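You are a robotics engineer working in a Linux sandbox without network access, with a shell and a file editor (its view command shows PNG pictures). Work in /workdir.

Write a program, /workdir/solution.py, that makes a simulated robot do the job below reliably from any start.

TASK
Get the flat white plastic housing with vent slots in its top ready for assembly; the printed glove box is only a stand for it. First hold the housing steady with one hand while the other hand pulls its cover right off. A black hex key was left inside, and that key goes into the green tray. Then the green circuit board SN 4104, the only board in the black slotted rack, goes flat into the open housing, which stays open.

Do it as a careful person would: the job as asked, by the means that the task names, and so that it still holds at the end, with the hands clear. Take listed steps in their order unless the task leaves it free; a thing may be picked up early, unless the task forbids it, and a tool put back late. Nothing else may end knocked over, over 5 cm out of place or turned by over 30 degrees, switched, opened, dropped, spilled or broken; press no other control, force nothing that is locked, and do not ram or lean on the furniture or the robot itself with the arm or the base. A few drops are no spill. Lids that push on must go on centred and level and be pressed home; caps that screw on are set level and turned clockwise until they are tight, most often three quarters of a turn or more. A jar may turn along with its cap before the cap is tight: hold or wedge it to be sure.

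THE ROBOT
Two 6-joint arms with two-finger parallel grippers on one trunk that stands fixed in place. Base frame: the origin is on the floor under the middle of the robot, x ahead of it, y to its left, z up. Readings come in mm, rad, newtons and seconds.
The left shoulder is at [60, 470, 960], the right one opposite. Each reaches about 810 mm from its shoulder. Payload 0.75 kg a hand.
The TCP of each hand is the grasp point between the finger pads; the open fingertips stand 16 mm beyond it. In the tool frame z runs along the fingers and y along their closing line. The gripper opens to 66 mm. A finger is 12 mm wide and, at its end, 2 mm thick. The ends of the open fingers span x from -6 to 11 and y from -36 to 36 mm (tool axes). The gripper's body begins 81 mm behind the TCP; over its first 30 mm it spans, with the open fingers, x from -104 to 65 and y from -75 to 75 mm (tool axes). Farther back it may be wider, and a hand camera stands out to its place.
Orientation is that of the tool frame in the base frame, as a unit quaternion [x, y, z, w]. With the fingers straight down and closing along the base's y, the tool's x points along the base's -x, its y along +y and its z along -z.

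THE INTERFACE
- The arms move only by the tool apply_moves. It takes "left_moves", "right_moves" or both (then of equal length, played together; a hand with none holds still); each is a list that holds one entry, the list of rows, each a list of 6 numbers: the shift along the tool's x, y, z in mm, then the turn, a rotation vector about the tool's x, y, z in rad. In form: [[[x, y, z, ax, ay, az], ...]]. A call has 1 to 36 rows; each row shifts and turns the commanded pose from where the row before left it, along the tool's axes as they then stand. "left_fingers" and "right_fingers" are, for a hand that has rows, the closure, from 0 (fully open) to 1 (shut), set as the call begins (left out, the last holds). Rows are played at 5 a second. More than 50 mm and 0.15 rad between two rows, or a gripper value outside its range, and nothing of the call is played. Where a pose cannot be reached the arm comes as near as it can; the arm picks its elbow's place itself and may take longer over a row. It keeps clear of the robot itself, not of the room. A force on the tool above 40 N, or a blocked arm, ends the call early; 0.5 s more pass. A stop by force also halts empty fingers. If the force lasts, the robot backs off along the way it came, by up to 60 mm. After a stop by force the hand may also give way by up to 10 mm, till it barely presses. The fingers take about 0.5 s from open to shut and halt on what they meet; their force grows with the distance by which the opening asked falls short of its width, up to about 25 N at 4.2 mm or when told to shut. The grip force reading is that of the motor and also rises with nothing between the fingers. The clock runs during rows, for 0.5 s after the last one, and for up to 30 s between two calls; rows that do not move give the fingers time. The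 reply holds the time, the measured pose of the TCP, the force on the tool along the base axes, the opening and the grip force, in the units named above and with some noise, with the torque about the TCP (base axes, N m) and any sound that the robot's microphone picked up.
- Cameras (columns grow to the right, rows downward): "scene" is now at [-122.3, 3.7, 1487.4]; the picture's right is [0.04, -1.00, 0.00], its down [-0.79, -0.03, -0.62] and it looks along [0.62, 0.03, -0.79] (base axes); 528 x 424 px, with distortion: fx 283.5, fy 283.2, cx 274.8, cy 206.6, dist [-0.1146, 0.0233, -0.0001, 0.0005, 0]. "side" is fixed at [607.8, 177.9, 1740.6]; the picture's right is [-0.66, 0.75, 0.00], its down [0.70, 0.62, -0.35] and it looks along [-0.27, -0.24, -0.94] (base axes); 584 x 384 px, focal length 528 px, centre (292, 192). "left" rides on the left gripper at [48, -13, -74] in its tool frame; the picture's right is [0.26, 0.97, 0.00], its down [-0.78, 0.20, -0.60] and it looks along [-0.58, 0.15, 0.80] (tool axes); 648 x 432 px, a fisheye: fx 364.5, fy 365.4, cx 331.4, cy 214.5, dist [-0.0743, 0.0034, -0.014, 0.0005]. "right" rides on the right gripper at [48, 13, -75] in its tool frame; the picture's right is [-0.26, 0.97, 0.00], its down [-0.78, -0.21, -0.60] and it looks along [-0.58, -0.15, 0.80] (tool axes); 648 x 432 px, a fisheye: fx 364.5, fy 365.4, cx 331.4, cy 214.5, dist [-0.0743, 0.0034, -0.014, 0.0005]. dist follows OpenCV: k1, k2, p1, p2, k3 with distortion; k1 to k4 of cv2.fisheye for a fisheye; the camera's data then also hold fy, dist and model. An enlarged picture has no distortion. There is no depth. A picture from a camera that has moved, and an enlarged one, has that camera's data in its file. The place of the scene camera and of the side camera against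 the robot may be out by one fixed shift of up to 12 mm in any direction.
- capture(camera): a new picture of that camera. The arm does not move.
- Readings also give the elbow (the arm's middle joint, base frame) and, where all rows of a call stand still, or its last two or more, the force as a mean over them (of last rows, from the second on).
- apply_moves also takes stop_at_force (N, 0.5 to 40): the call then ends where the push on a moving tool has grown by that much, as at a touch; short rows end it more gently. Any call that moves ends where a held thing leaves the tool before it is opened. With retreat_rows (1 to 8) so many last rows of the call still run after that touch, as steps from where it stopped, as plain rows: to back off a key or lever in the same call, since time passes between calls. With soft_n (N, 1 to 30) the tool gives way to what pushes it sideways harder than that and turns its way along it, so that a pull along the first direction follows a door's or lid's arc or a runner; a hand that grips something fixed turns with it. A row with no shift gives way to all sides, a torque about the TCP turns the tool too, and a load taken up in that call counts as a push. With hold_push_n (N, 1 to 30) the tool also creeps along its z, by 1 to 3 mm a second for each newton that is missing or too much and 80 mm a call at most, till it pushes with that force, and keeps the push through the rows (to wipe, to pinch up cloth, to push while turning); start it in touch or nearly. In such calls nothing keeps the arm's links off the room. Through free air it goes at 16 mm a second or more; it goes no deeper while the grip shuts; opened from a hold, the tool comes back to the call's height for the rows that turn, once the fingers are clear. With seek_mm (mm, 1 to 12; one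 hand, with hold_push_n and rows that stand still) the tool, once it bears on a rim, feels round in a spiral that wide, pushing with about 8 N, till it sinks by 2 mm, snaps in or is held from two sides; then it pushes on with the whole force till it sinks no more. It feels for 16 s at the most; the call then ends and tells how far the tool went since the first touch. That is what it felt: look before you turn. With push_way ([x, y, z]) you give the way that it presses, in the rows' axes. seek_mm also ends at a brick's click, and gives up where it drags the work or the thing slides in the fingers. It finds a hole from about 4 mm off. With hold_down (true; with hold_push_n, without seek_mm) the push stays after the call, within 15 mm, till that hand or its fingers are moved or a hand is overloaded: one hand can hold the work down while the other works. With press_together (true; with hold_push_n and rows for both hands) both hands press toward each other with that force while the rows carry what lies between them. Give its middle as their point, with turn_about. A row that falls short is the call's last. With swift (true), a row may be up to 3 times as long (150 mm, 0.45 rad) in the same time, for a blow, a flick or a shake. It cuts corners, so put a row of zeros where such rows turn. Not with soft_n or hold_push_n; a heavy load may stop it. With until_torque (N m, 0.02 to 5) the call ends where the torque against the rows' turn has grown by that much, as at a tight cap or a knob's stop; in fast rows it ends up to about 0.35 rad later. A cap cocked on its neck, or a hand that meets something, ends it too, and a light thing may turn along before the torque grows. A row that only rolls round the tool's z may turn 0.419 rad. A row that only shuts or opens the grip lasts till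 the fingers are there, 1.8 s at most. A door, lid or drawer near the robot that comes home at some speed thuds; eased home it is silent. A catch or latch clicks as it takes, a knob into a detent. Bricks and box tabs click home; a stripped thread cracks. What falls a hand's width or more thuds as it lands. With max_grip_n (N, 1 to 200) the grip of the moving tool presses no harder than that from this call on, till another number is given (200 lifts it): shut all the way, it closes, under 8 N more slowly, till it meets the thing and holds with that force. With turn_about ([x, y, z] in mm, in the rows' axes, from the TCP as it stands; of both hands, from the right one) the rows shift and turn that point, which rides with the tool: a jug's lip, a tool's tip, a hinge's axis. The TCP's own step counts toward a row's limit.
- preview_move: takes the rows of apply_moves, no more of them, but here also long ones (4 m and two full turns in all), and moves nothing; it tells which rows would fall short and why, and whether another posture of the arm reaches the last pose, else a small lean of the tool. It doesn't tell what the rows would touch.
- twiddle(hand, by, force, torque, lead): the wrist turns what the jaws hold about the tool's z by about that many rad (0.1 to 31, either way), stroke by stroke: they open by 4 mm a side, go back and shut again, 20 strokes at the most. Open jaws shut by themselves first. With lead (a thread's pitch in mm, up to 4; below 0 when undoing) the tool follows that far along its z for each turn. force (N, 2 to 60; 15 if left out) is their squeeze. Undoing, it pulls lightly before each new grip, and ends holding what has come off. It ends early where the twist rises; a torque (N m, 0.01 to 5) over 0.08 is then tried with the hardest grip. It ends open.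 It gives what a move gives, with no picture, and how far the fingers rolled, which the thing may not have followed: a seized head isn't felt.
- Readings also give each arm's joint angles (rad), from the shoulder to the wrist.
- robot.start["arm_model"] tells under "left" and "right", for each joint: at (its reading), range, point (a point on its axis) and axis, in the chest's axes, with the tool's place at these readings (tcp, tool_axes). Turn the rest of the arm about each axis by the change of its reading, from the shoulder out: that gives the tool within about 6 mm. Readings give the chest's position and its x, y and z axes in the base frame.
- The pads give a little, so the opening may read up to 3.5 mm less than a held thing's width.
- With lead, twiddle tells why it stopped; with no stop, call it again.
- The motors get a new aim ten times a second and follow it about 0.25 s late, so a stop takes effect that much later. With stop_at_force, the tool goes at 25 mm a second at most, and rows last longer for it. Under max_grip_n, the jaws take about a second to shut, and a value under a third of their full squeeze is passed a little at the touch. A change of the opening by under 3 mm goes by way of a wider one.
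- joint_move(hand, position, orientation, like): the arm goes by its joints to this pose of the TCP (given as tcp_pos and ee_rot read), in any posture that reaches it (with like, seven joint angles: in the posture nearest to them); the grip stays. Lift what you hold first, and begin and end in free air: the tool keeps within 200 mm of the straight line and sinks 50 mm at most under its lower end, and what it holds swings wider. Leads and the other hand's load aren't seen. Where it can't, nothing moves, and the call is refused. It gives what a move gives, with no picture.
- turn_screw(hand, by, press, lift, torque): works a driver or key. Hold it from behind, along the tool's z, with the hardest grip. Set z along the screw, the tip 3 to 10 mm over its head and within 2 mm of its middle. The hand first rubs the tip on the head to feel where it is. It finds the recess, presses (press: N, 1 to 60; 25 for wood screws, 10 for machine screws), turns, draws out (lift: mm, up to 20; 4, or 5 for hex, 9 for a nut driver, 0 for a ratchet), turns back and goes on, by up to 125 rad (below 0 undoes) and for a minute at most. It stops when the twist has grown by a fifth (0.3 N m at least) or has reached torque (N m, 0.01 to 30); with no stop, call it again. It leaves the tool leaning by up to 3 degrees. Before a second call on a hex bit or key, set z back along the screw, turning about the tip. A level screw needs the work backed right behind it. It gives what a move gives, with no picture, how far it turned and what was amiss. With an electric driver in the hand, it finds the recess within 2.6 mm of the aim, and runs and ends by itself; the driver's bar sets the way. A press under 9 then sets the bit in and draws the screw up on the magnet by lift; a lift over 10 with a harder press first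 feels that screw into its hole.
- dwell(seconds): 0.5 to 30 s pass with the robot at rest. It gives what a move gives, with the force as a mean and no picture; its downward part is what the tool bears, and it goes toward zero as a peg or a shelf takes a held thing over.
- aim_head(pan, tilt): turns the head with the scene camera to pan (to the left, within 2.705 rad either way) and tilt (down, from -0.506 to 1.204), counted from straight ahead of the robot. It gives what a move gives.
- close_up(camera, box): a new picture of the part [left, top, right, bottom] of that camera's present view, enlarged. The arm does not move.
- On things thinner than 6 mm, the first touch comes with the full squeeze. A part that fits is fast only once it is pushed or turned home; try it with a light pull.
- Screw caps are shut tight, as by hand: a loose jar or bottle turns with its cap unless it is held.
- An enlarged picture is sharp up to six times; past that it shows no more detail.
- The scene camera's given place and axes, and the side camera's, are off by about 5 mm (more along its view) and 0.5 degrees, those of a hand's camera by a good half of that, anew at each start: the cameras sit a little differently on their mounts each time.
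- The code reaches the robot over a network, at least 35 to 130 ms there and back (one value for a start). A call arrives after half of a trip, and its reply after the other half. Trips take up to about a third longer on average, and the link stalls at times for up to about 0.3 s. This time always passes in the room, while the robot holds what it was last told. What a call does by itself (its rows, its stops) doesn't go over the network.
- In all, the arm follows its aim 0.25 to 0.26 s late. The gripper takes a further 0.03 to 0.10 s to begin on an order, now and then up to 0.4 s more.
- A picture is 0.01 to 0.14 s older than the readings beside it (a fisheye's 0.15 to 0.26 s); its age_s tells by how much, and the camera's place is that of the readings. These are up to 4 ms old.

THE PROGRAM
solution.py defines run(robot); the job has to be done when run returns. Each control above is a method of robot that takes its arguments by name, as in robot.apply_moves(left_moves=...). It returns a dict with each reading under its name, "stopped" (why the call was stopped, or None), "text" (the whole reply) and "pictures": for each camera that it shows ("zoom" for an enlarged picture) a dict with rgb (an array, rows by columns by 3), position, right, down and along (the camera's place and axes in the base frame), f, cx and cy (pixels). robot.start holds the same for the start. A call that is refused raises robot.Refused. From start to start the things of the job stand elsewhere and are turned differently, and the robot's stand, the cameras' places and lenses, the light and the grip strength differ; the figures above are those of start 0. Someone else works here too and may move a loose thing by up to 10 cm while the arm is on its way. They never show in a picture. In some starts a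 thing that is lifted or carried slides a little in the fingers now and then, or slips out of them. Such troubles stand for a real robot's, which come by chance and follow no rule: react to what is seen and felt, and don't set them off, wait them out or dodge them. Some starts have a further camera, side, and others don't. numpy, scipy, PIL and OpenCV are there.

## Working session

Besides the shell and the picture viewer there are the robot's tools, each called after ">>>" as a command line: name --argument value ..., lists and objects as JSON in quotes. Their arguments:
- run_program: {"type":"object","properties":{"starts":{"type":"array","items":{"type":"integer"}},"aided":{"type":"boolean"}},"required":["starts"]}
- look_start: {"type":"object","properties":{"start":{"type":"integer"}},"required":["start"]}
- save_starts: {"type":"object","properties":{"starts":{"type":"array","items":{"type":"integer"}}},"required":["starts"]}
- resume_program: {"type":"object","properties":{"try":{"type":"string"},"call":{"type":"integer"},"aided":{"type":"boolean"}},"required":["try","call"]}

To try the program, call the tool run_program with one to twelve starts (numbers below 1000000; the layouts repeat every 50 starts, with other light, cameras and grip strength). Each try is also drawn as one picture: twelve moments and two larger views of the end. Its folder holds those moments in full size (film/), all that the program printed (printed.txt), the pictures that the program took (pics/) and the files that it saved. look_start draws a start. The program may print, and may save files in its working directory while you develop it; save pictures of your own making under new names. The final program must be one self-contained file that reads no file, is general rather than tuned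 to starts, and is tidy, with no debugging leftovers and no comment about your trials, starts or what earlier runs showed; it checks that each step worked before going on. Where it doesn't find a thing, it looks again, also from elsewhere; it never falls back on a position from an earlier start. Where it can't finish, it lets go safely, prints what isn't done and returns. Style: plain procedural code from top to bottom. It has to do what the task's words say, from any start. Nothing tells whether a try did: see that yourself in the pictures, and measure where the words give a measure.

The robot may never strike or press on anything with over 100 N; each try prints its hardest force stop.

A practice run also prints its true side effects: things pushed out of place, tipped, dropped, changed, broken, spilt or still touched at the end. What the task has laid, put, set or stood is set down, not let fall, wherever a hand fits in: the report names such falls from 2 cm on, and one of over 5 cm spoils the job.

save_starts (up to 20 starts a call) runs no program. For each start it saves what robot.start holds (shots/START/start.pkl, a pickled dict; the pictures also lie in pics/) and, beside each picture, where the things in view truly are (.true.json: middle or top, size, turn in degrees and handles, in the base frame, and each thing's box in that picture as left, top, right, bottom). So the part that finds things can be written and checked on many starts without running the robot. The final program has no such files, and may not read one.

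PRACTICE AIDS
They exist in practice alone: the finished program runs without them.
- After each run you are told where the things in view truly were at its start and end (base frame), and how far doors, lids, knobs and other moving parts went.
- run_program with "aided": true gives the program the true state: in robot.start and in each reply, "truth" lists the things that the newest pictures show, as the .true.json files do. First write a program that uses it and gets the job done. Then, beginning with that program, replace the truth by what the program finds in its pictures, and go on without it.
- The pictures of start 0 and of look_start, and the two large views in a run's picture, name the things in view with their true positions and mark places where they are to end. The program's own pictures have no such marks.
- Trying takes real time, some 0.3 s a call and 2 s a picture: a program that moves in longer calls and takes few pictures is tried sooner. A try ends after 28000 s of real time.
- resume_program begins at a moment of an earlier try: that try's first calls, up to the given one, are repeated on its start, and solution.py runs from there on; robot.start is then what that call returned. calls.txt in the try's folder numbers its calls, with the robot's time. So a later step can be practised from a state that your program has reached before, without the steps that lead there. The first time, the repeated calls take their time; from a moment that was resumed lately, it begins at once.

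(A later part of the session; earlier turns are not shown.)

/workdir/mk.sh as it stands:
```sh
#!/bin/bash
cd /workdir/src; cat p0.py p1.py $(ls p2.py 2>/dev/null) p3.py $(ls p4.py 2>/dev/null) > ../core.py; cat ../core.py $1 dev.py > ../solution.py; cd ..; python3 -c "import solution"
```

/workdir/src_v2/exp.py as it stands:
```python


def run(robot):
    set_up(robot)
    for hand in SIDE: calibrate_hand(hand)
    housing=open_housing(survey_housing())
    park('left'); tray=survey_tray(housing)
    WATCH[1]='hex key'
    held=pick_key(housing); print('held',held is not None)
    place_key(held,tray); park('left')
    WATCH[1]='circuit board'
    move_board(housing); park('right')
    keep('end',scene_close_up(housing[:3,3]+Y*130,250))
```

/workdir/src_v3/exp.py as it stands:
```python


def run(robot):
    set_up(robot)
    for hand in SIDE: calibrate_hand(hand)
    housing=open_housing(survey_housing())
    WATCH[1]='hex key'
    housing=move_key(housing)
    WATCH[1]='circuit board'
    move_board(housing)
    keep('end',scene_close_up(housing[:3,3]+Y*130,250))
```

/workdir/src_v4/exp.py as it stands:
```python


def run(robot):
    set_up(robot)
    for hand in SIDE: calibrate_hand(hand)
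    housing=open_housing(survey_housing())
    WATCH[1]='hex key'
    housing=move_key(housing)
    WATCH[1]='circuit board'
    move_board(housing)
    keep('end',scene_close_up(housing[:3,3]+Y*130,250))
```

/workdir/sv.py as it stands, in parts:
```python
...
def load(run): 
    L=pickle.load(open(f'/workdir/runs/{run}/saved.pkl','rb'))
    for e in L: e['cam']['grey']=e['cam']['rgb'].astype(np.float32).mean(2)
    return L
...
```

>>> run_program --starts '[143,145,146,147,149,132,144,148,126,112,101,104]'

```text
start 143: the program ran to its end; ended at 332 s after 189 calls; force stops 0; side effects: none; picture: runs/042_start143/film.png
truly, at the start (base frame, mm): board housing middle [390.0, 80.0, 880.0], turned -90.0 degrees; green pass tray top [349.0, 362.0, 804.0], turned -136.0 degrees; circuit board middle [409.0, -190.0, 868.0], turned -90.0 degrees; near housing well top [390.0, 80.0, 870.0], turned -90.0 degrees; housing cover middle [390.0, 80.0, 897.0], turned -90.0 degrees; box of nitrile gloves middle [390.0, 80.0, 833.0], turned -90.0 degrees; board rack middle [390.0, -190.0, 830.0], turned -90.0 degrees; pass tray middle [349.0, 362.0, 812.0], turned -136.0 degrees; belt direction switch middle [578.0, 350.0, 886.0], turned to -25.0 degrees (shut -25.0, open 25.0); radio module middle [582.0, 205.0, 819.0], turned -2.0 degrees; parts tray middle [582.0, 110.0, 811.0], turned -90.0 degrees; belt stop button middle [590.0, 410.0, 868.0], slid to -0.0 (shut 0.0, open 4.0); shuttle switch middle [653.0, 350.0, 886.0], turned to -25.0 degrees (shut -25.0, open 25.0); belt start button middle [590.0, 465.0, 868.0], slid to -0.0 (shut 0.0, open 4.0); reset button middle [662.0, 410.0, 868.0], slid to -0.0 (shut 0.0, open 4.0); firmware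 button middle [585.0, -345.0, 833.0], slid to -0.0 (shut 0.0, open 4.0)
truly, at the end (base frame, mm): board housing middle [380.0, 64.0, 880.0], turned -90.0 degrees; hex key middle [349.0, 360.0, 806.0], turned -89.0 degrees; green pass tray top [349.0, 362.0, 804.0], turned -136.0 degrees; circuit board middle [379.0, 63.0, 878.0], turned -89.0 degrees; near housing well top [380.0, 64.0, 870.0], turned -90.0 degrees; housing cover middle [387.0, 591.0, 803.0], turned -76.0 degrees; pass tray middle [349.0, 362.0, 812.0], turned -136.0 degrees; main switch middle [595.0, 535.0, 874.0], turned to 90.0 degrees (shut 0.0, open 90.0); belt start button middle [590.0, 465.0, 868.0], slid to -0.0 (shut 0.0, open 4.0)
truly, parts that move: belt direction switch turns from -25 (shut) to 25 (open) degrees: -25 at the start, -25 to -25 on the way, -25 at the end; belt stop button slides from 0 (shut) to 4 (open) mm: -0 at the start, -0 to -0 on the way, -0 at the end; shuttle switch turns from -25 (shut) to 25 (open) degrees: -25 at the start, -25 to -25 on the way, -25 at the end; belt start button slides from 0 (shut) to 4 (open) mm: -0 at the start, -0 to -0 on the way, -0 at the end; reset button slides from 0 (shut) to 4 (open) mm: -0 at the start, -0 to -0 on the way, -0 at the end; firmware button slides from 0 (shut) to 4 (open) mm: -0 at the start, -0 to -0 on the way, -0 at the end; main switch turns from 0 (shut) to 90 (open) degrees: 90 at the start, 90 to 90 on the way, 90 at the end; belt speed dial turns from 0 (shut) to 180 (open) degrees: 90 at the start, 90 to 90 on the way, 90 at the end
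Done: the cover is off, the key is in the tray and the board lies in the housing.

start 145: the program ran to its end; ended at 319 s after 187 calls; force stops 0; side effects: none; picture: runs/042_start145/film.png
truly, at the start (base frame, mm): board housing middle [449.0, 100.0, 880.0], turned -90.0 degrees; green pass tray top [506.0, 406.0, 804.0], turned 38.0 degrees; circuit board middle [467.0, -170.0, 868.0], turned -90.0 degrees; near housing well top [449.0, 100.0, 870.0], turned -90.0 degrees; housing cover middle [449.0, 100.0, 897.0], turned -90.0 degrees; box of nitrile gloves middle [449.0, 100.0, 833.0], turned -90.0 degrees; board rack middle [449.0, -170.0, 830.0], turned -90.0 degrees; pass tray middle [506.0, 406.0, 812.0], turned 38.0 degrees; radio module middle [641.0, 225.0, 819.0], turned -2.0 degrees; parts tray middle [641.0, 130.0, 811.0], turned -90.0 degrees; belt direction switch middle [678.0, 400.0, 886.0], turned to -25.0 degrees (shut -25.0, open 25.0); belt stop button middle [690.0, 460.0, 868.0], slid to -0.0 (shut 0.0, open 4.0)
truly, at the end (base frame, mm): board housing middle [436.0, 65.0, 880.0], turned -87.0 degrees; hex key middle [503.0, 407.0, 806.0], turned -89.0 degrees; green pass tray top [506.0, 406.0, 804.0], turned 38.0 degrees; circuit board middle [432.0, 65.0, 878.0], turned -87.0 degrees; near housing well top [436.0, 65.0, 870.0], turned -87.0 degrees; housing cover middle [483.0, 669.0, 803.0], turned -76.0 degrees; pass tray middle [506.0, 406.0, 812.0], turned 38.0 degrees
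truly, parts that move: belt direction switch turns from -25 (shut) to 25 (open) degrees: -25 at the start, -25 to -25 on the way, -25 at the end; belt stop button slides from 0 (shut) to 4 (open) mm: -0 at the start, -0 to -0 on the way, -0 at the end; shuttle switch turns from -25 (shut) to 25 (open) degrees: -25 at the start, -25 to -25 on the way, -25 at the end; belt start button slides from 0 (shut) to 4 (open) mm: -0 at the start, -0 to -0 on the way, -0 at the end; reset button slides from 0 (shut) to 4 (open) mm: -0 at the start, -0 to -0 on the way, -0 at the end; belt speed dial turns from 0 (shut) to 180 (open) degrees: 90 at the start, 90 to 90 on the way, 90 at the end; firmware button slides from 0 (shut) to 4 (open) mm: -0 at the start, -0 to -0 on the way, -0 at the end; main switch turns from 0 (shut) to 90 (open) degrees: 90 at the start, 90 to 90 on the way, 90 at the end
Done: the cover is off, the key is in the tray and the board lies in the housing.

start 146: the program ran to its end; ended at 320 s after 191 calls; force stops 0; side effects: none; picture: runs/042_start146/film.png
truly, at the start (base frame, mm): board housing middle [390.0, 29.0, 880.0], turned -90.0 degrees; green pass tray top [345.0, 301.0, 804.0], turned -40.0 degrees; circuit board middle [408.0, -241.0, 868.0], turned -90.0 degrees; near housing well top [390.0, 29.0, 870.0], turned -90.0 degrees; housing cover middle [390.0, 29.0, 897.0], turned -90.0 degrees; box of nitrile gloves middle [390.0, 29.0, 833.0], turned -90.0 degrees; pass tray middle [345.0, 301.0, 812.0], turned -40.0 degrees; board rack middle [390.0, -241.0, 830.0], turned -90.0 degrees; belt direction switch middle [578.0, 300.0, 886.0], turned to -25.0 degrees (shut -25.0, open 25.0); radio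 module middle [582.0, 154.0, 819.0], turned -2.0 degrees; belt stop button middle [590.0, 360.0, 868.0], slid to -0.0 (shut 0.0, open 4.0); parts tray middle [582.0, 59.0, 811.0], turned -90.0 degrees; shuttle switch middle [653.0, 300.0, 886.0], turned to -25.0 degrees (shut -25.0, open 25.0); belt start button middle [590.0, 415.0, 868.0], slid to -0.0 (shut 0.0, open 4.0)
truly, at the end (base frame, mm): board housing middle [389.0, 22.0, 880.0], turned -89.0 degrees; hex key middle [346.0, 298.0, 806.0], turned -90.0 degrees; green pass tray top [346.0, 300.0, 804.0], turned -40.0 degrees; circuit board middle [387.0, 18.0, 878.0], turned -89.0 degrees; near housing well top [389.0, 22.0, 870.0], turned -89.0 degrees; housing cover middle [369.0, 555.0, 803.0], turned -60.0 degrees; pass tray middle [346.0, 300.0, 812.0], turned -40.0 degrees; main switch middle [595.0, 485.0, 874.0], turned to 90.0 degrees (shut 0.0, open 90.0)
truly, parts that move: belt direction switch turns from -25 (shut) to 25 (open) degrees: -25 at the start, -25 to -25 on the way, -25 at the end; belt stop button slides from 0 (shut) to 4 (open) mm: -0 at the start, -0 to -0 on the way, -0 at the end; shuttle switch turns from -25 (shut) to 25 (open) degrees: -25 at the start, -25 to -25 on the way, -25 at the end; belt start button slides from 0 (shut) to 4 (open) mm: -0 at the start, -0 to -0 on the way, -0 at the end; reset button slides from 0 (shut) to 4 (open) mm: -0 at the start, -0 to -0 on the way, -0 at the end; belt speed dial turns from 0 (shut) to 180 (open) degrees: 90 at the start, 90 to 90 on the way, 90 at the end; firmware button slides from 0 (shut) to 4 (open) mm: -0 at the start, -0 to -0 on the way, -0 at the end; main switch turns from 0 (shut) to 90 (open) degrees: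 90 at the start, 90 to 90 on the way, 90 at the end
Done: the cover is off, the key is in the tray and the board lies in the housing.

start 147: the program ran to its end; ended at 345 s after 209 calls; force stops 0; side effects: none; picture: runs/042_start147/film.png
truly, at the start (base frame, mm): board housing middle [390.0, -73.0, 880.0], turned -90.0 degrees; green pass tray top [365.0, 195.0, 804.0], turned 77.0 degrees; circuit board middle [409.0, -343.0, 868.0], turned -90.0 degrees; near housing well top [390.0, -73.0, 870.0], turned -90.0 degrees; housing cover middle [390.0, -73.0, 897.0], turned -90.0 degrees; box of nitrile gloves middle [390.0, -73.0, 833.0], turned -90.0 degrees; board rack middle [390.0, -343.0, 830.0], turned -90.0 degrees; pass tray middle [365.0, 195.0, 812.0], turned 77.0 degrees; radio module middle [582.0, 52.0, 819.0], turned -2.0 degrees; parts tray middle [582.0, -43.0, 811.0], turned -90.0 degrees; firmware button middle [585.0, -395.0, 833.0], slid to -0.0 (shut 0.0, open 4.0); belt direction switch middle [578.0, 300.0, 886.0], turned to -25.0 degrees (shut -25.0, open 25.0); shuttle switch middle [653.0, 300.0, 886.0], turned to -25.0 degrees (shut -25.0, open 25.0); belt stop button middle [590.0, 360.0, 868.0], slid to -0.0 (shut 0.0, open 4.0)
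truly, at the end (base frame, mm): board housing middle [388.0, -80.0, 880.0], turned -89.0 degrees; hex key middle [366.0, 193.0, 806.0], turned -89.0 degrees; green pass tray top [366.0, 194.0, 804.0], turned 77.0 degrees; circuit board middle [385.0, -84.0, 878.0], turned -89.0 degrees; near housing well top [388.0, -80.0, 870.0], turned -89.0 degrees; housing cover middle [374.0, 450.0, 803.0], turned -76.0 degrees; board rack middle [390.0, -343.0, 830.0], turned -90.0 degrees
truly, parts that move: firmware button slides from 0 (shut) to 4 (open) mm: -0 at the start, -0 to -0 on the way, -0 at the end; belt direction switch turns from -25 (shut) to 25 (open) degrees: -25 at the start, -25 to -25 on the way, -25 at the end; shuttle switch turns from -25 (shut) to 25 (open) degrees: -25 at the start, -25 to -25 on the way, -25 at the end; belt stop button slides from 0 (shut) to 4 (open) mm: -0 at the start, -0 to -0 on the way, -0 at the end; main switch turns from 0 (shut) to 90 (open) degrees: 90 at the start, 90 to 90 on the way, 90 at the end; reset button slides from 0 (shut) to 4 (open) mm: -0 at the start, -0 to -0 on the way, -0 at the end; belt start button slides from 0 (shut) to 4 (open) mm: -0 at the start, -0 to -0 on the way, -0 at the end; kitchen scale tare button slides from 0 (shut) to 2 (open) mm: -0 at the start, -0 to -0 on the way, -0 at the end
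Done: the cover is off, the key is in the tray and the board lies in the housing.

start 149: the program ran to its end; ended at 316 s after 190 calls; force stops 0; side effects: none; picture: runs/042_start149/film.png
truly, at the start (base frame, mm): board housing middle [418.0, 50.0, 880.0], turned -90.0 degrees; green pass tray top [404.0, 330.0, 804.0], turned 0.0 degrees; circuit board middle [436.0, -220.0, 868.0], turned -90.0 degrees; near housing well top [418.0, 50.0, 870.0], turned -90.0 degrees; board rack middle [418.0, -220.0, 830.0], turned -90.0 degrees; housing cover middle [418.0, 50.0, 897.0], turned -90.0 degrees; box of nitrile gloves middle [418.0, 50.0, 833.0], turned -90.0 degrees; pass tray middle [404.0, 330.0, 812.0], turned 0.0 degrees; parts tray middle [610.0, 80.0, 811.0], turned -90.0 degrees; radio module middle [610.0, 175.0, 819.0], turned -2.0 degrees; firmware button middle [685.0, -345.0, 833.0], slid to -0.0 (shut 0.0, open 4.0)
truly, at the end (base frame, mm): board housing middle [418.0, 41.0, 880.0], turned -89.0 degrees; hex key middle [401.0, 325.0, 806.0], turned -90.0 degrees; green pass tray top [405.0, 329.0, 804.0], turned 0.0 degrees; circuit board middle [417.0, 38.0, 878.0], turned -88.0 degrees; near housing well top [418.0, 41.0, 870.0], turned -89.0 degrees; housing cover middle [490.0, 532.0, 803.0], turned -59.0 degrees; pass tray middle [405.0, 329.0, 812.0], turned 0.0 degrees
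truly, parts that move: firmware button slides from 0 (shut) to 4 (open) mm: -0 at the start, -0 to -0 on the way, -0 at the end; belt direction switch turns from -25 (shut) to 25 (open) degrees: -25 at the start, -25 to -25 on the way, -25 at the end; belt stop button slides from 0 (shut) to 4 (open) mm: -0 at the start, -0 to -0 on the way, -0 at the end; shuttle switch turns from -25 (shut) to 25 (open) degrees: -25 at the start, -25 to -25 on the way, -25 at the end; belt start button slides from 0 (shut) to 4 (open) mm: -0 at the start, -0 to -0 on the way, -0 at the end; reset button slides from 0 (shut) to 4 (open) mm: -0 at the start, -0 to -0 on the way, -0 at the end; main switch turns from 0 (shut) to 90 (open) degrees: 90 at the start, 90 to 90 on the way, 90 at the end; emergency stop button slides from 0 (shut) to 8 (open) mm: 0 at the start, 0 to 0 on the way, 0 at the end
Done: the cover is off, the key is in the tray and the board lies in the housing.

start 132: the program ran to its end; ended at 315 s after 193 calls; force stops 0; side effects: none; picture: runs/042_start132/film.png
truly, at the start (base frame, mm): board housing middle [378.0, 50.0, 880.0], turned -90.0 degrees; green pass tray top [403.0, 308.0, 804.0], turned -90.0 degrees; circuit board middle [351.0, -218.0, 814.0], turned 0.0 degrees; near housing well top [378.0, 50.0, 870.0], turned -90.0 degrees; housing cover middle [378.0, 50.0, 897.0], turned -90.0 degrees; board rack middle [378.0, -220.0, 830.0], turned -90.0 degrees; box of nitrile gloves middle [378.0, 50.0, 833.0], turned -90.0 degrees; pass tray middle [403.0, 308.0, 812.0], turned -90.0 degrees; radio module middle [570.0, 175.0, 819.0], turned -2.0 degrees; parts tray middle [570.0, 80.0, 811.0], turned -90.0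 degrees; belt direction switch middle [628.0, 350.0, 886.0], turned to -25.0 degrees (shut -25.0, open 25.0); firmware button middle [635.0, -345.0, 833.0], slid to -0.0 (shut 0.0, open 4.0)
truly, at the end (base frame, mm): board housing middle [374.0, 47.0, 880.0], turned -90.0 degrees; hex key middle [396.0, 304.0, 806.0], turned -90.0 degrees; green pass tray top [404.0, 307.0, 804.0], turned -90.0 degrees; circuit board middle [369.0, 48.0, 878.0], turned 90.0 degrees; near housing well top [374.0, 47.0, 870.0], turned -90.0 degrees; housing cover middle [416.0, 552.0, 803.0], turned -63.0 degrees; pass tray middle [404.0, 307.0, 812.0], turned -90.0 degrees
truly, parts that move: belt direction switch turns from -25 (shut) to 25 (open) degrees: -25 at the start, -25 to -25 on the way, -25 at the end; firmware button slides from 0 (shut) to 4 (open) mm: -0 at the start, -0 to -0 on the way, -0 at the end; belt stop button slides from 0 (shut) to 4 (open) mm: -0 at the start, -0 to -0 on the way, -0 at the end; shuttle switch turns from -25 (shut) to 25 (open) degrees: -25 at the start, -25 to -25 on the way, -25 at the end; belt start button slides from 0 (shut) to 4 (open) mm: -0 at the start, -0 to -0 on the way, -0 at the end; reset button slides from 0 (shut) to 4 (open) mm: -0 at the start, -0 to -0 on the way, -0 at the end; main switch turns from 0 (shut) to 90 (open) degrees: 90 at the start, 90 to 90 on the way, 90 at the end; belt speed dial turns from 0 (shut) to 180 (open) degrees: 90 at the start, 90 to 90 on the way, 90 at the end
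Done: the cover is off, the key is in the tray and the board lies in the housing.

start 144: the program ran to its end; ended at 302 s after 189 calls; force stops 0; side effects: none; picture: runs/042_start144/film.png
truly, at the start (base frame, mm): board housing middle [373.0, 50.0, 880.0], turned -90.0 degrees; green pass tray top [355.0, 256.0, 804.0], turned 90.0 degrees; circuit board middle [352.0, -218.0, 814.0], turned 0.0 degrees; near housing well top [373.0, 50.0, 870.0], turned -90.0 degrees; housing cover middle [373.0, 50.0, 897.0], turned -90.0 degrees; box of nitrile gloves middle [373.0, 50.0, 833.0], turned -90.0 degrees; pass tray middle [355.0, 256.0, 812.0], turned 90.0 degrees; board rack middle [373.0, -220.0, 830.0], turned -90.0 degrees; radio module middle [565.0, 175.0, 819.0], turned -2.0 degrees; parts tray middle [565.0, 80.0, 811.0], turned -90.0 degrees; belt direction switch middle [628.0, 350.0, 886.0], turned to -25.0 degrees (shut -25.0, open 25.0); belt stop button middle [640.0, 410.0, 868.0], slid to -0.0 (shut 0.0, open 4.0); shuttle switch middle [703.0, 350.0, 886.0], turned to -25.0 degrees (shut -25.0, open 25.0); belt start button middle [640.0, 465.0, 868.0], slid to -0.0 (shut 0.0, open 4.0); firmware button middle [635.0, -345.0, 833.0], slid to -0.0 (shut 0.0, open 4.0); reset button middle [712.0, 410.0, 868.0], slid to -0.0 (shut 0.0, open 4.0)
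truly, at the end (base frame, mm): board housing middle [374.0, 49.0, 880.0], turned -90.0 degrees; hex key middle [354.0, 254.0, 806.0], turned -90.0 degrees; green pass tray top [355.0, 256.0, 804.0], turned 90.0 degrees; circuit board middle [375.0, 47.0, 878.0], turned 91.0 degrees; near housing well top [374.0, 49.0, 870.0], turned -90.0 degrees; housing cover middle [411.0, 521.0, 803.0], turned -60.0 degrees
truly, parts that move: belt direction switch turns from -25 (shut) to 25 (open) degrees: -25 at the start, -25 to -25 on the way, -25 at the end; belt stop button slides from 0 (shut) to 4 (open) mm: -0 at the start, -0 to -0 on the way, -0 at the end; shuttle switch turns from -25 (shut) to 25 (open) degrees: -25 at the start, -25 to -25 on the way, -25 at the end; belt start button slides from 0 (shut) to 4 (open) mm: -0 at the start, -0 to -0 on the way, -0 at the end; firmware button slides from 0 (shut) to 4 (open) mm: -0 at the start, -0 to -0 on the way, -0 at the end; reset button slides from 0 (shut) to 4 (open) mm: -0 at the start, -0 to -0 on the way, -0 at the end; belt speed dial turns from 0 (shut) to 180 (open) degrees: 90 at the start, 90 to 90 on the way, 90 at the end; main switch turns from 0 (shut) to 90 (open) degrees: 90 at the start, 90 to 90 on the way, 90 at the end
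Done: the cover is off, the key is in the tray and the board lies in the housing.

start 148: the program ran to its end; ended at 368 s after 226 calls; force stops 0; side effects: none; picture: runs/042_start148/film.png
truly, at the start (base frame, mm): board housing middle [356.0, 100.0, 880.0], turned -90.0 degrees; green pass tray top [421.0, 375.0, 804.0], turned -83.0 degrees; circuit board middle [516.0, -194.0, 808.0], turned -98.0 degrees; near housing well top [356.0, 100.0, 870.0], turned -90.0 degrees; board rack middle [356.0, -170.0, 830.0], turned -90.0 degrees; housing cover middle [356.0, 100.0, 897.0], turned -90.0 degrees; box of nitrile gloves middle [356.0, 100.0, 833.0], turned -90.0 degrees; pass tray middle [421.0, 375.0, 812.0], turned -83.0 degrees; radio module middle [548.0, 225.0, 819.0], turned -2.0 degrees; parts tray middle [548.0, 130.0, 811.0], turned -90.0 degrees; belt direction switch middle [628.0, 400.0, 886.0], turned to -25.0 degrees (shut -25.0, open 25.0); firmware button middle [635.0, -295.0, 833.0], slid to -0.0 (shut 0.0, open 4.0); belt stop button middle [640.0, 460.0, 868.0], slid to -0.0 (shut 0.0, open 4.0); shuttle switch middle [703.0, 400.0, 886.0], turned to -25.0 degrees (shut -25.0, open 25.0)
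truly, at the end (base frame, mm): board housing middle [346.0, 86.0, 880.0], turned -89.0 degrees; hex key middle [422.0, 367.0, 806.0], turned -89.0 degrees; green pass tray top [422.0, 374.0, 804.0], turned -83.0 degrees; circuit board middle [342.0, 84.0, 878.0], turned -88.0 degrees; near housing well top [346.0, 86.0, 870.0], turned -89.0 degrees; housing cover middle [415.0, 623.0, 803.0], turned -61.0 degrees; pass tray middle [422.0, 374.0, 812.0], turned -83.0 degrees
truly, parts that move: belt direction switch turns from -25 (shut) to 25 (open) degrees: -25 at the start, -25 to -25 on the way, -25 at the end; firmware button slides from 0 (shut) to 4 (open) mm: -0 at the start, -0 to -0 on the way, -0 at the end; belt stop button slides from 0 (shut) to 4 (open) mm: -0 at the start, -0 to -0 on the way, -0 at the end; shuttle switch turns from -25 (shut) to 25 (open) degrees: -25 at the start, -25 to -25 on the way, -25 at the end; belt start button slides from 0 (shut) to 4 (open) mm: -0 at the start, -0 to -0 on the way, -0 at the end; reset button slides from 0 (shut) to 4 (open) mm: -0 at the start, -0 to -0 on the way, -0 at the end; main switch turns from 0 (shut) to 90 (open) degrees: 90 at the start, 90 to 90 on the way, 90 at the end; emergency stop button slides from 0 (shut) to 8 (open) mm: 0 at the start, 0 to 0 on the way, 0 at the end
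Done: the cover is off, the key is in the tray and the board lies in the housing.

start 126: the program ran to its end; ended at 1339 s after 669 calls; force stops 0; side effects: pass tray was pushed out of place; picture: runs/042_start126/film.png
truly, at the start (base frame, mm): board housing middle [490.0, 95.0, 880.0], turned -90.0 degrees; green pass tray top [526.0, 406.0, 804.0], turned 48.0 degrees; circuit board middle [493.0, -176.0, 814.0], turned 1.0 degrees; near housing well top [490.0, 95.0, 870.0], turned -90.0 degrees; housing cover middle [490.0, 95.0, 897.0], turned -90.0 degrees; board rack middle [490.0, -175.0, 830.0], turned -90.0 degrees; box of nitrile gloves middle [490.0, 95.0, 833.0], turned -90.0 degrees; pass tray middle [526.0, 406.0, 812.0], turned 48.0 degrees; belt direction switch middle [678.0, 350.0, 886.0], turned to -25.0 degrees (shut -25.0, open 25.0)
truly, at the end (base frame, mm): board housing middle [474.0, 62.0, 880.0], turned -91.0 degrees; hex key middle [537.0, 475.0, 806.0], turned -90.0 degrees; green pass tray top [537.0, 481.0, 804.0], turned 56.0 degrees; circuit board middle [471.0, 61.0, 878.0], turned -92.0 degrees; near housing well top [474.0, 62.0, 870.0], turned -91.0 degrees; housing cover middle [478.0, 669.0, 803.0], turned -60.0 degrees
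truly, parts that move: belt direction switch turns from -25 (shut) to 25 (open) degrees: -25 at the start, -25 to -25 on the way, -25 at the end; shuttle switch turns from -25 (shut) to 25 (open) degrees: -25 at the start, -25 to -25 on the way, -25 at the end; belt stop button slides from 0 (shut) to 4 (open) mm: -0 at the start, -0 to -0 on the way, -0 at the end; belt start button slides from 0 (shut) to 4 (open) mm: -0 at the start, -0 to -0 on the way, -0 at the end; reset button slides from 0 (shut) to 4 (open) mm: -0 at the start, -0 to -0 on the way, -0 at the end; belt speed dial turns from 0 (shut) to 180 (open) degrees: 90 at the start, 90 to 90 on the way, 90 at the end; firmware button slides from 0 (shut) to 4 (open) mm: -0 at the start, -0 to -0 on the way, -0 at the end; main switch turns from 0 (shut) to 90 (open) degrees: 90 at the start, 90 to 90 on the way, 90 at the end
Trouble: the left hand has lost what it held.
Trouble: the left hand has lost what it held.
Trouble: the left hand has lost what it held.
Trouble: the right camera does not find the board.
Trouble: the right camera does not find the board.
Trouble: the right hand has lost what it held.
Done: the cover is off, the key is in the tray and the board lies in the housing.

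start 112: the program ran to its end; ended at 330 s after 193 calls; force stops 0; side effects: none; picture: runs/042_start112/film.png
truly, at the start (base frame, mm): board housing middle [521.0, 100.0, 880.0], turned -90.0 degrees; green pass tray top [518.0, 351.0, 804.0], turned 72.0 degrees; circuit board middle [539.0, -170.0, 868.0], turned -90.0 degrees; near housing well top [521.0, 100.0, 870.0], turned -90.0 degrees; board rack middle [521.0, -170.0, 830.0], turned -90.0 degrees; housing cover middle [521.0, 100.0, 897.0], turned -90.0 degrees; box of nitrile gloves middle [521.0, 100.0, 833.0], turned -90.0 degrees; pass tray middle [518.0, 351.0, 812.0], turned 72.0 degrees; belt direction switch middle [678.0, 400.0, 886.0], turned to -25.0 degrees (shut -25.0, open 25.0); firmware button middle [685.0, -295.0, 833.0], slid to -0.0 (shut 0.0, open 4.0); radio module middle [712.0, 224.0, 819.0], turned -1.0 degrees
truly, at the end (base frame, mm): board housing middle [503.0, 67.0, 880.0], turned -89.0 degrees; hex key middle [520.0, 340.0, 806.0], turned -103.0 degrees; green pass tray top [518.0, 351.0, 804.0], turned 72.0 degrees; circuit board middle [501.0, 63.0, 878.0], turned -89.0 degrees; near housing well top [503.0, 67.0, 870.0], turned -89.0 degrees; housing cover middle [512.0, 602.0, 803.0], turned -75.0 degrees
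truly, parts that move: belt direction switch turns from -25 (shut) to 25 (open) degrees: -25 at the start, -25 to -25 on the way, -25 at the end; firmware button slides from 0 (shut) to 4 (open) mm: -0 at the start, -0 to -0 on the way, -0 at the end; shuttle switch turns from -25 (shut) to 25 (open) degrees: -25 at the start, -25 to -25 on the way, -25 at the end; belt stop button slides from 0 (shut) to 4 (open) mm: -0 at the start, -0 to -0 on the way, -0 at the end; reset button slides from 0 (shut) to 4 (open) mm: -0 at the start, -0 to -0 on the way, -0 at the end; belt start button slides from 0 (shut) to 4 (open) mm: -0 at the start, -0 to -0 on the way, -0 at the end; belt speed dial turns from 0 (shut) to 180 (open) degrees: 90 at the start, 90 to 90 on the way, 90 at the end; main switch turns from 0 (shut) to 90 (open) degrees: 90 at the start, 90 to 90 on the way, 90 at the end
Done: the cover is off, the key is in the tray and the board lies in the housing.

start 101: the program ran to its end; ended at 336 s after 199 calls; force stops 0; side effects: none; picture: runs/042_start101/film.png
truly, at the start (base frame, mm): board housing middle [490.0, 113.0, 880.0], turned -90.0 degrees; green pass tray top [462.0, 392.0, 804.0], turned -137.0 degrees; circuit board middle [509.0, -157.0, 868.0], turned -90.0 degrees; near housing well top [490.0, 113.0, 870.0], turned -90.0 degrees; housing cover middle [490.0, 113.0, 897.0], turned -90.0 degrees; pass tray middle [462.0, 392.0, 812.0], turned -137.0 degrees; board rack middle [490.0, -157.0, 830.0], turned -90.0 degrees; box of nitrile gloves middle [490.0, 113.0, 833.0], turned -90.0 degrees; belt direction switch middle [678.0, 350.0, 886.0], turned to -25.0 degrees (shut -25.0, open 25.0);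 belt stop button middle [690.0, 410.0, 868.0], slid to -0.0 (shut 0.0, open 4.0); belt start button middle [690.0, 465.0, 868.0], slid to -0.0 (shut 0.0, open 4.0); radio module middle [682.0, 238.0, 819.0], turned -2.0 degrees; shuttle switch middle [753.0, 350.0, 886.0], turned to -25.0 degrees (shut -25.0, open 25.0); main switch middle [695.0, 535.0, 874.0], turned to 90.0 degrees (shut 0.0, open 90.0); reset button middle [762.0, 410.0, 868.0], slid to -0.0 (shut 0.0, open 4.0); belt speed dial middle [762.0, 465.0, 872.0], turned to 90.0 degrees (shut 0.0, open 180.0)
truly, at the end (base frame, mm): board housing middle [469.0, 82.0, 880.0], turned -89.0 degrees; hex key middle [461.0, 391.0, 806.0], turned -90.0 degrees; green pass tray top [463.0, 391.0, 804.0], turned -137.0 degrees; circuit board middle [469.0, 82.0, 878.0], turned -89.0 degrees; near housing well top [469.0, 82.0, 870.0], turned -89.0 degrees; housing cover middle [462.0, 668.0, 803.0], turned -75.0 degrees; pass tray middle [463.0, 391.0, 812.0], turned -137.0 degrees
truly, parts that move: belt direction switch turns from -25 (shut) to 25 (open) degrees: -25 at the start, -25 to -25 on the way, -25 at the end; belt stop button slides from 0 (shut) to 4 (open) mm: -0 at the start, -0 to -0 on the way, -0 at the end; belt start button slides from 0 (shut) to 4 (open) mm: -0 at the start, -0 to -0 on the way, -0 at the end; shuttle switch turns from -25 (shut) to 25 (open) degrees: -25 at the start, -25 to -25 on the way, -25 at the end; main switch turns from 0 (shut) to 90 (open) degrees: 90 at the start, 90 to 90 on the way, 90 at the end; reset button slides from 0 (shut) to 4 (open) mm: -0 at the start, -0 to -0 on the way, -0 at the end; belt speed dial turns from 0 (shut) to 180 (open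) degrees: 90 at the start, 90 to 90 on the way, 90 at the end; emergency stop button slides from 0 (shut) to 8 (open) mm: 0 at the start, 0 to 0 on the way, 0 at the end
Done: the cover is off, the key is in the tray and the board lies in the housing.

start 104: the program ran to its end; ended at 343 s after 197 calls; force stops 0; side effects: none; picture: runs/042_start104/film.png
truly, at the start (base frame, mm): board housing middle [390.0, -107.0, 880.0], turned -90.0 degrees; green pass tray top [521.0, 165.0, 804.0], turned 179.0 degrees; circuit board middle [408.0, -377.0, 868.0], turned -90.0 degrees; near housing well top [390.0, -107.0, 870.0], turned -90.0 degrees; housing cover middle [390.0, -107.0, 897.0], turned -90.0 degrees; box of nitrile gloves middle [390.0, -107.0, 833.0], turned -90.0 degrees; pass tray middle [521.0, 165.0, 812.0], turned 179.0 degrees; radio module middle [582.0, 18.0, 819.0], turned -2.0 degrees; board rack middle [390.0, -377.0, 830.0], turned -90.0 degrees; parts tray middle [582.0, -77.0, 811.0], turned -90.0 degrees; belt direction switch middle [578.0, 300.0, 886.0], turned to -25.0 degrees (shut -25.0, open 25.0); firmware button middle [585.0, -395.0, 833.0], slid to -0.0 (shut 0.0, open 4.0); shuttle switch middle [653.0, 300.0, 886.0], turned to -25.0 degrees (shut -25.0, open 25.0); belt stop button middle [590.0, 360.0, 868.0], slid to -0.0 (shut 0.0, open 4.0)
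truly, at the end (base frame, mm): board housing middle [390.0, -100.0, 880.0], turned -90.0 degrees; hex key middle [521.0, 160.0, 806.0], turned -90.0 degrees; green pass tray top [522.0, 164.0, 804.0], turned 179.0 degrees; circuit board middle [388.0, -101.0, 878.0], turned -90.0 degrees; near housing well top [390.0, -100.0, 870.0], turned -90.0 degrees; housing cover middle [383.0, 389.0, 803.0], turned -77.0 degrees; board rack middle [390.0, -377.0, 830.0], turned -90.0 degrees; main switch middle [595.0, 485.0, 874.0], turned to 90.0 degrees (shut 0.0, open 90.0)
truly, parts that move: belt direction switch turns from -25 (shut) to 25 (open) degrees: -25 at the start, -25 to -25 on the way, -25 at the end; firmware button slides from 0 (shut) to 4 (open) mm: -0 at the start, -0 to -0 on the way, -0 at the end; shuttle switch turns from -25 (shut) to 25 (open) degrees: -25 at the start, -25 to -25 on the way, -25 at the end; belt stop button slides from 0 (shut) to 4 (open) mm: -0 at the start, -0 to -0 on the way, -0 at the end; main switch turns from 0 (shut) to 90 (open) degrees: 90 at the start, 90 to 90 on the way, 90 at the end; reset button slides from 0 (shut) to 4 (open) mm: -0 at the start, -0 to -0 on the way, -0 at the end; kitchen scale tare button slides from 0 (shut) to 2 (open) mm: -0 at the start, -0 to -0 on the way, -0 at the end; belt start button slides from 0 (shut) to 4 (open) mm: -0 at the start, -0 to -0 on the way, -0 at the end
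Done: the cover is off, the key is in the tray and the board lies in the housing.
```

View /workdir/runs/042_start126/film.png

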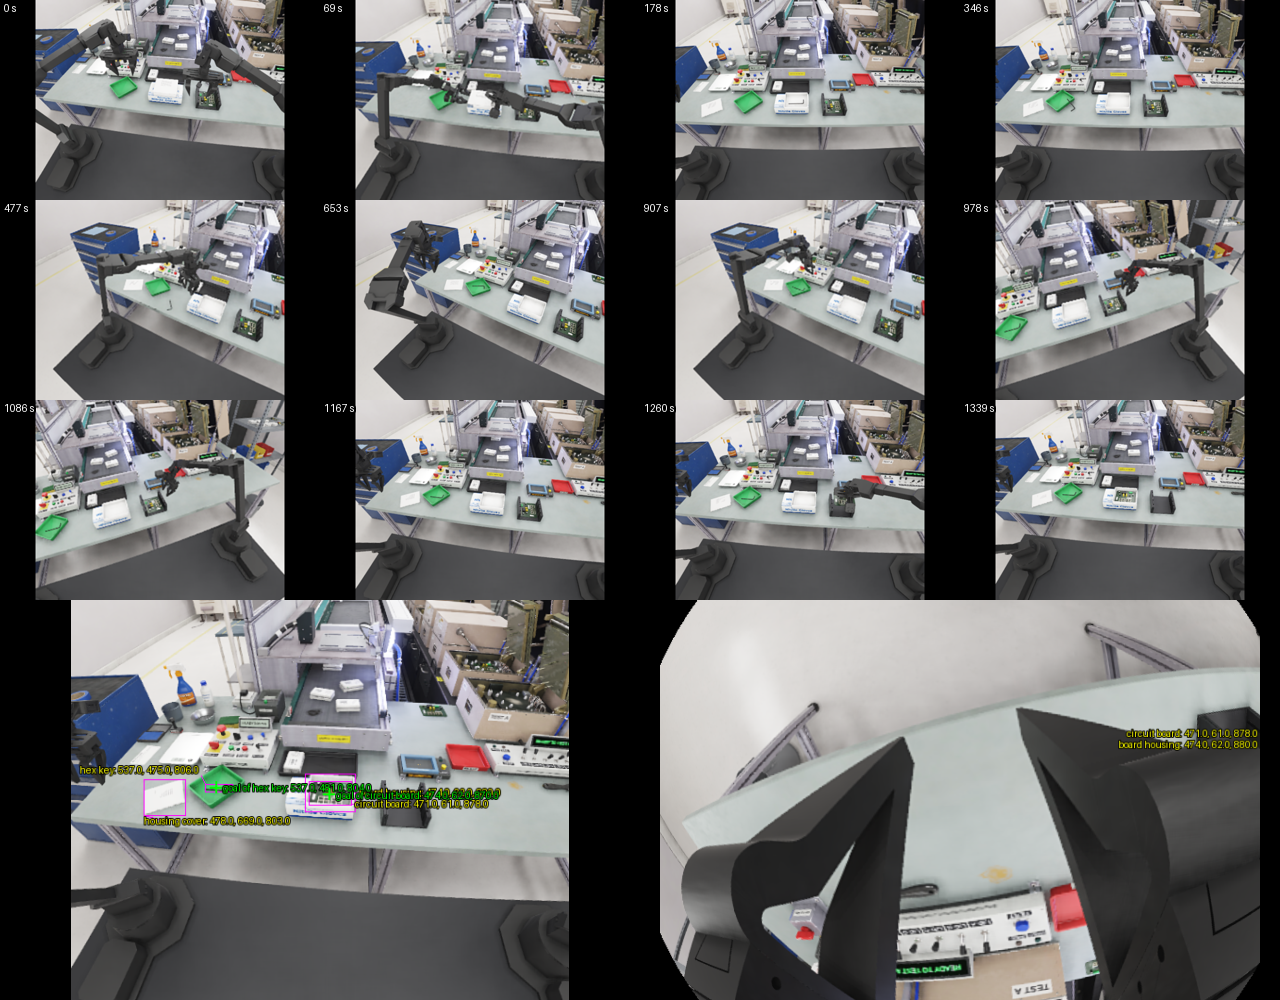

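```bash
cd /workdir && cp final.py final_v1.py && ./mk.sh exp.py
```

```text
(no output)
```

>>> run_program --starts '[126]' --aided true

```text
start 126: the program ran to its end; ended at 359 s after 200 calls; force stops 0; side effects: none; picture: runs/043_start126/film.png
truly, at the start (base frame, mm): board housing middle [490.0, 95.0, 880.0], turned -90.0 degrees; green pass tray top [526.0, 406.0, 804.0], turned 48.0 degrees; circuit board middle [493.0, -176.0, 814.0], turned 1.0 degrees; near housing well top [490.0, 95.0, 870.0], turned -90.0 degrees; housing cover middle [490.0, 95.0, 897.0], turned -90.0 degrees; board rack middle [490.0, -175.0, 830.0], turned -90.0 degrees; box of nitrile gloves middle [490.0, 95.0, 833.0], turned -90.0 degrees; pass tray middle [526.0, 406.0, 812.0], turned 48.0 degrees; belt direction switch middle [678.0, 350.0, 886.0], turned to -25.0 degrees (shut -25.0, open 25.0)
truly, at the end (base frame, mm): board housing middle [473.0, 64.0, 880.0], turned -89.0 degrees; hex key middle [525.0, 404.0, 806.0], turned -89.0 degrees; green pass tray top [526.0, 406.0, 804.0], turned 48.0 degrees; circuit board middle [473.0, 61.0, 878.0], turned -89.0 degrees; near housing well top [473.0, 64.0, 870.0], turned -89.0 degrees; housing cover middle [476.0, 668.0, 803.0], turned -61.0 degrees
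truly, parts that move: belt direction switch turns from -25 (shut) to 25 (open) degrees: -25 at the start, -25 to -25 on the way, -25 at the end; shuttle switch turns from -25 (shut) to 25 (open) degrees: -25 at the start, -25 to -25 on the way, -25 at the end; belt stop button slides from 0 (shut) to 4 (open) mm: -0 at the start, -0 to -0 on the way, -0 at the end; belt start button slides from 0 (shut) to 4 (open) mm: -0 at the start, -0 to -0 on the way, -0 at the end; reset button slides from 0 (shut) to 4 (open) mm: -0 at the start, -0 to -0 on the way, -0 at the end; belt speed dial turns from 0 (shut) to 180 (open) degrees: 90 at the start, 90 to 90 on the way, 90 at the end; firmware button slides from 0 (shut) to 4 (open) mm: -0 at the start, -0 to -0 on the way, -0 at the end; main switch turns from 0 (shut) to 90 (open) degrees: 90 at the start, 90 to 90 on the way, 90 at the end
Done: the cover is off, the key is in the tray and the board lies in the housing.
```

```bash
cd /workdir/runs/042_start126 && ls; ls pics | wc -l; sed -n '100,104p' calls.txt | cut -c1-260; ls pics | sed -n '60,70p'; python3 -c "
import json,glob
print(json.load(open(sorted(glob.glob('pics/*.json'))[70])))"
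```

```text
calls.txt
film
film.png
pics
printed.txt
solution.py
466
100 157.7 s apply_moves
101 165.7 s apply_moves
102 169.3 s apply_moves
103 175.8 s apply_moves
104 177.4 s aim_head
132_zoom.png
134_scene.json
134_scene.png
135_zoom.json
135_zoom.png
138_zoom.json
138_zoom.png
142_zoom.json
142_zoom.png
157_scene.json
157_scene.png
{'position': [539.4, 185.2, 1123.1], 'right': [-0.9699, -0.1433, 0.197], 'down': [-0.1443, 0.9895, 0.0085], 'along': [-0.1961, -0.0201, -0.9804], 'f': 526.3, 'cx': 187.0, 'cy': 529.2, 'age_s': 0.231}
```

```bash
cd /workdir && ls && cat fin.sh mk.sh && wc -l src/* && ls runs/042_start126 runs/042_start126/pics | head -150
```

```text
V.pkl
a.png
an1.py
an10.py
an11.py
an12.py
an13.py
an14.py
an15.py
an16.py
an17.py
an18.py
an19.py
an2.py
an20.py
an21.py
an22.py
an23.py
an24.py
an25.py
an26.py
an27.py
an28.py
an29.py
an3.py
an30.py
an31.py
an32.py
an33.py
an34.py
an35.py
an36.py
an37.py
an38.py
an39.py
an4.py
an40.py
an41.py
an42.py
an43.py
an44.py
an45.py
an5.py
an6.py
an7.py
an8.py
an8a.py
an9.py
b.png
core.py
core_old.py
e1.py
e10.py
e11.py
e2.py
e3.py
e4.py
e5.py
e6.py
e7.py
e8.py
e9.py
ed1.py
ed2.py
exp.py
fin.sh
final.py
final_v1.py
jl.py
jl2.py
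kin.py
lg.sh
lib.py
lib0.py
lk.sh
ls.sh
m_scene.png
m_side.png
mk.sh
mos.py
pics
plot.py
rim2.py
rimset.pkl
rimset.py
rimset2.pkl
runs
shots
solution.py
src
src_v1
src_v10
src_v2
src_v3
src_v4
src_v5
src_v6
src_v7
src_v8
src_v9
start0
sv.py
t_rim.py
tl.py
vis.py
#!/bin/bash
cd /workdir; ./mk.sh exp.py; grep -v "STATE\['dbg'\]\|STATE\['miss'\]" core.py > final.py; cp final.py solution.py; python3 -c "import solution"
awk 'length>120{print FILENAME": "FNR": "length}' solution.py; wc solution.py
#!/bin/bash
cd /workdir/src; cat p0.py p1.py $(ls p2.py 2>/dev/null) p3.py $(ls p4.py 2>/dev/null) > ../core.py; cat ../core.py $1 dev.py > ../solution.py; cd ..; python3 -c "import solution"
   76 src/dev.py
    0 src/exp.py
   39 src/exp2.py
   29 src/exp3.py
   32 src/exp4.py
  402 src/p0.py
  517 src/p1.py
  153 src/p3.py
  735 src/p4.py
 1983 total
runs/042_start126:
calls.txt
film
film.png
pics
printed.txt
solution.py

runs/042_start126/pics:
000_left.json
000_left.png
000_right.json
000_right.png
000_scene.json
000_scene.png
000_side.json
000_side.png
004_left.json
004_left.png
008_right.json
008_right.png
010_scene.json
010_scene.png
012_scene.json
012_scene.png
013_zoom.json
013_zoom.png
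015_scene.json
015_scene.png
016_zoom.json
016_zoom.png
020_zoom.json
020_zoom.png
026_scene.json
026_scene.png
028_scene.json
028_scene.png
029_zoom.json
029_zoom.png
031_scene.json
031_scene.png
032_zoom.json
032_zoom.png
035_zoom.json
035_zoom.png
065_zoom.json
065_zoom.png
066_zoom.json
066_zoom.png
070_zoom.json
070_zoom.png
081_scene.json
081_scene.png
082_zoom.json
082_zoom.png
084_scene.json
084_scene.png
085_zoom.json
085_zoom.png
089_zoom.json
089_zoom.png
128_scene.json
128_scene.png
129_zoom.json
129_zoom.png
131_scene.json
131_scene.png
132_zoom.json
132_zoom.png
134_scene.json
134_scene.png
135_zoom.json
135_zoom.png
138_zoom.json
138_zoom.png
142_zoom.json
142_zoom.png
157_scene.json
157_scene.png
158_zoom.json
158_zoom.png
160_scene.json
160_scene.png
161_zoom.json
161_zoom.png
164_zoom.json
164_zoom.png
167_zoom.json
167_zoom.png
169_zoom.json
169_zoom.png
171_zoom.json
171_zoom.png
189_scene.json
189_scene.png
190_zoom.json
190_zoom.png
192_scene.json
192_scene.png
193_zoom.json
193_zoom.png
196_zoom.json
196_zoom.png
198_zoom.json
198_zoom.png
201_zoom.json
201_zoom.png
203_zoom.json
203_zoom.png
205_zoom.json
205_zoom.png
210_zoom.json
210_zoom.png
223_left.json
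223_left.png
227_scene.json
227_scene.png
228_zoom.json
228_zoom.png
230_scene.json
230_scene.png
231_zoom.json
231_zoom.png
234_zoom.json
234_zoom.png
236_zoom.json
236_zoom.png
238_zoom.json
238_zoom.png
240_zoom.json
240_zoom.png
243_zoom.json
243_zoom.png
245_zoom.json
245_zoom.png
247_zoom.json
247_zoom.png
252_zoom.json
252_zoom.png
256_scene.json
256_scene.png
257_zoom.json
257_zoom.png
259_scene.json
259_scene.png
260_zoom.json
260_zoom.png
263_zoom.json
263_zoom.png
265_zoom.json
```

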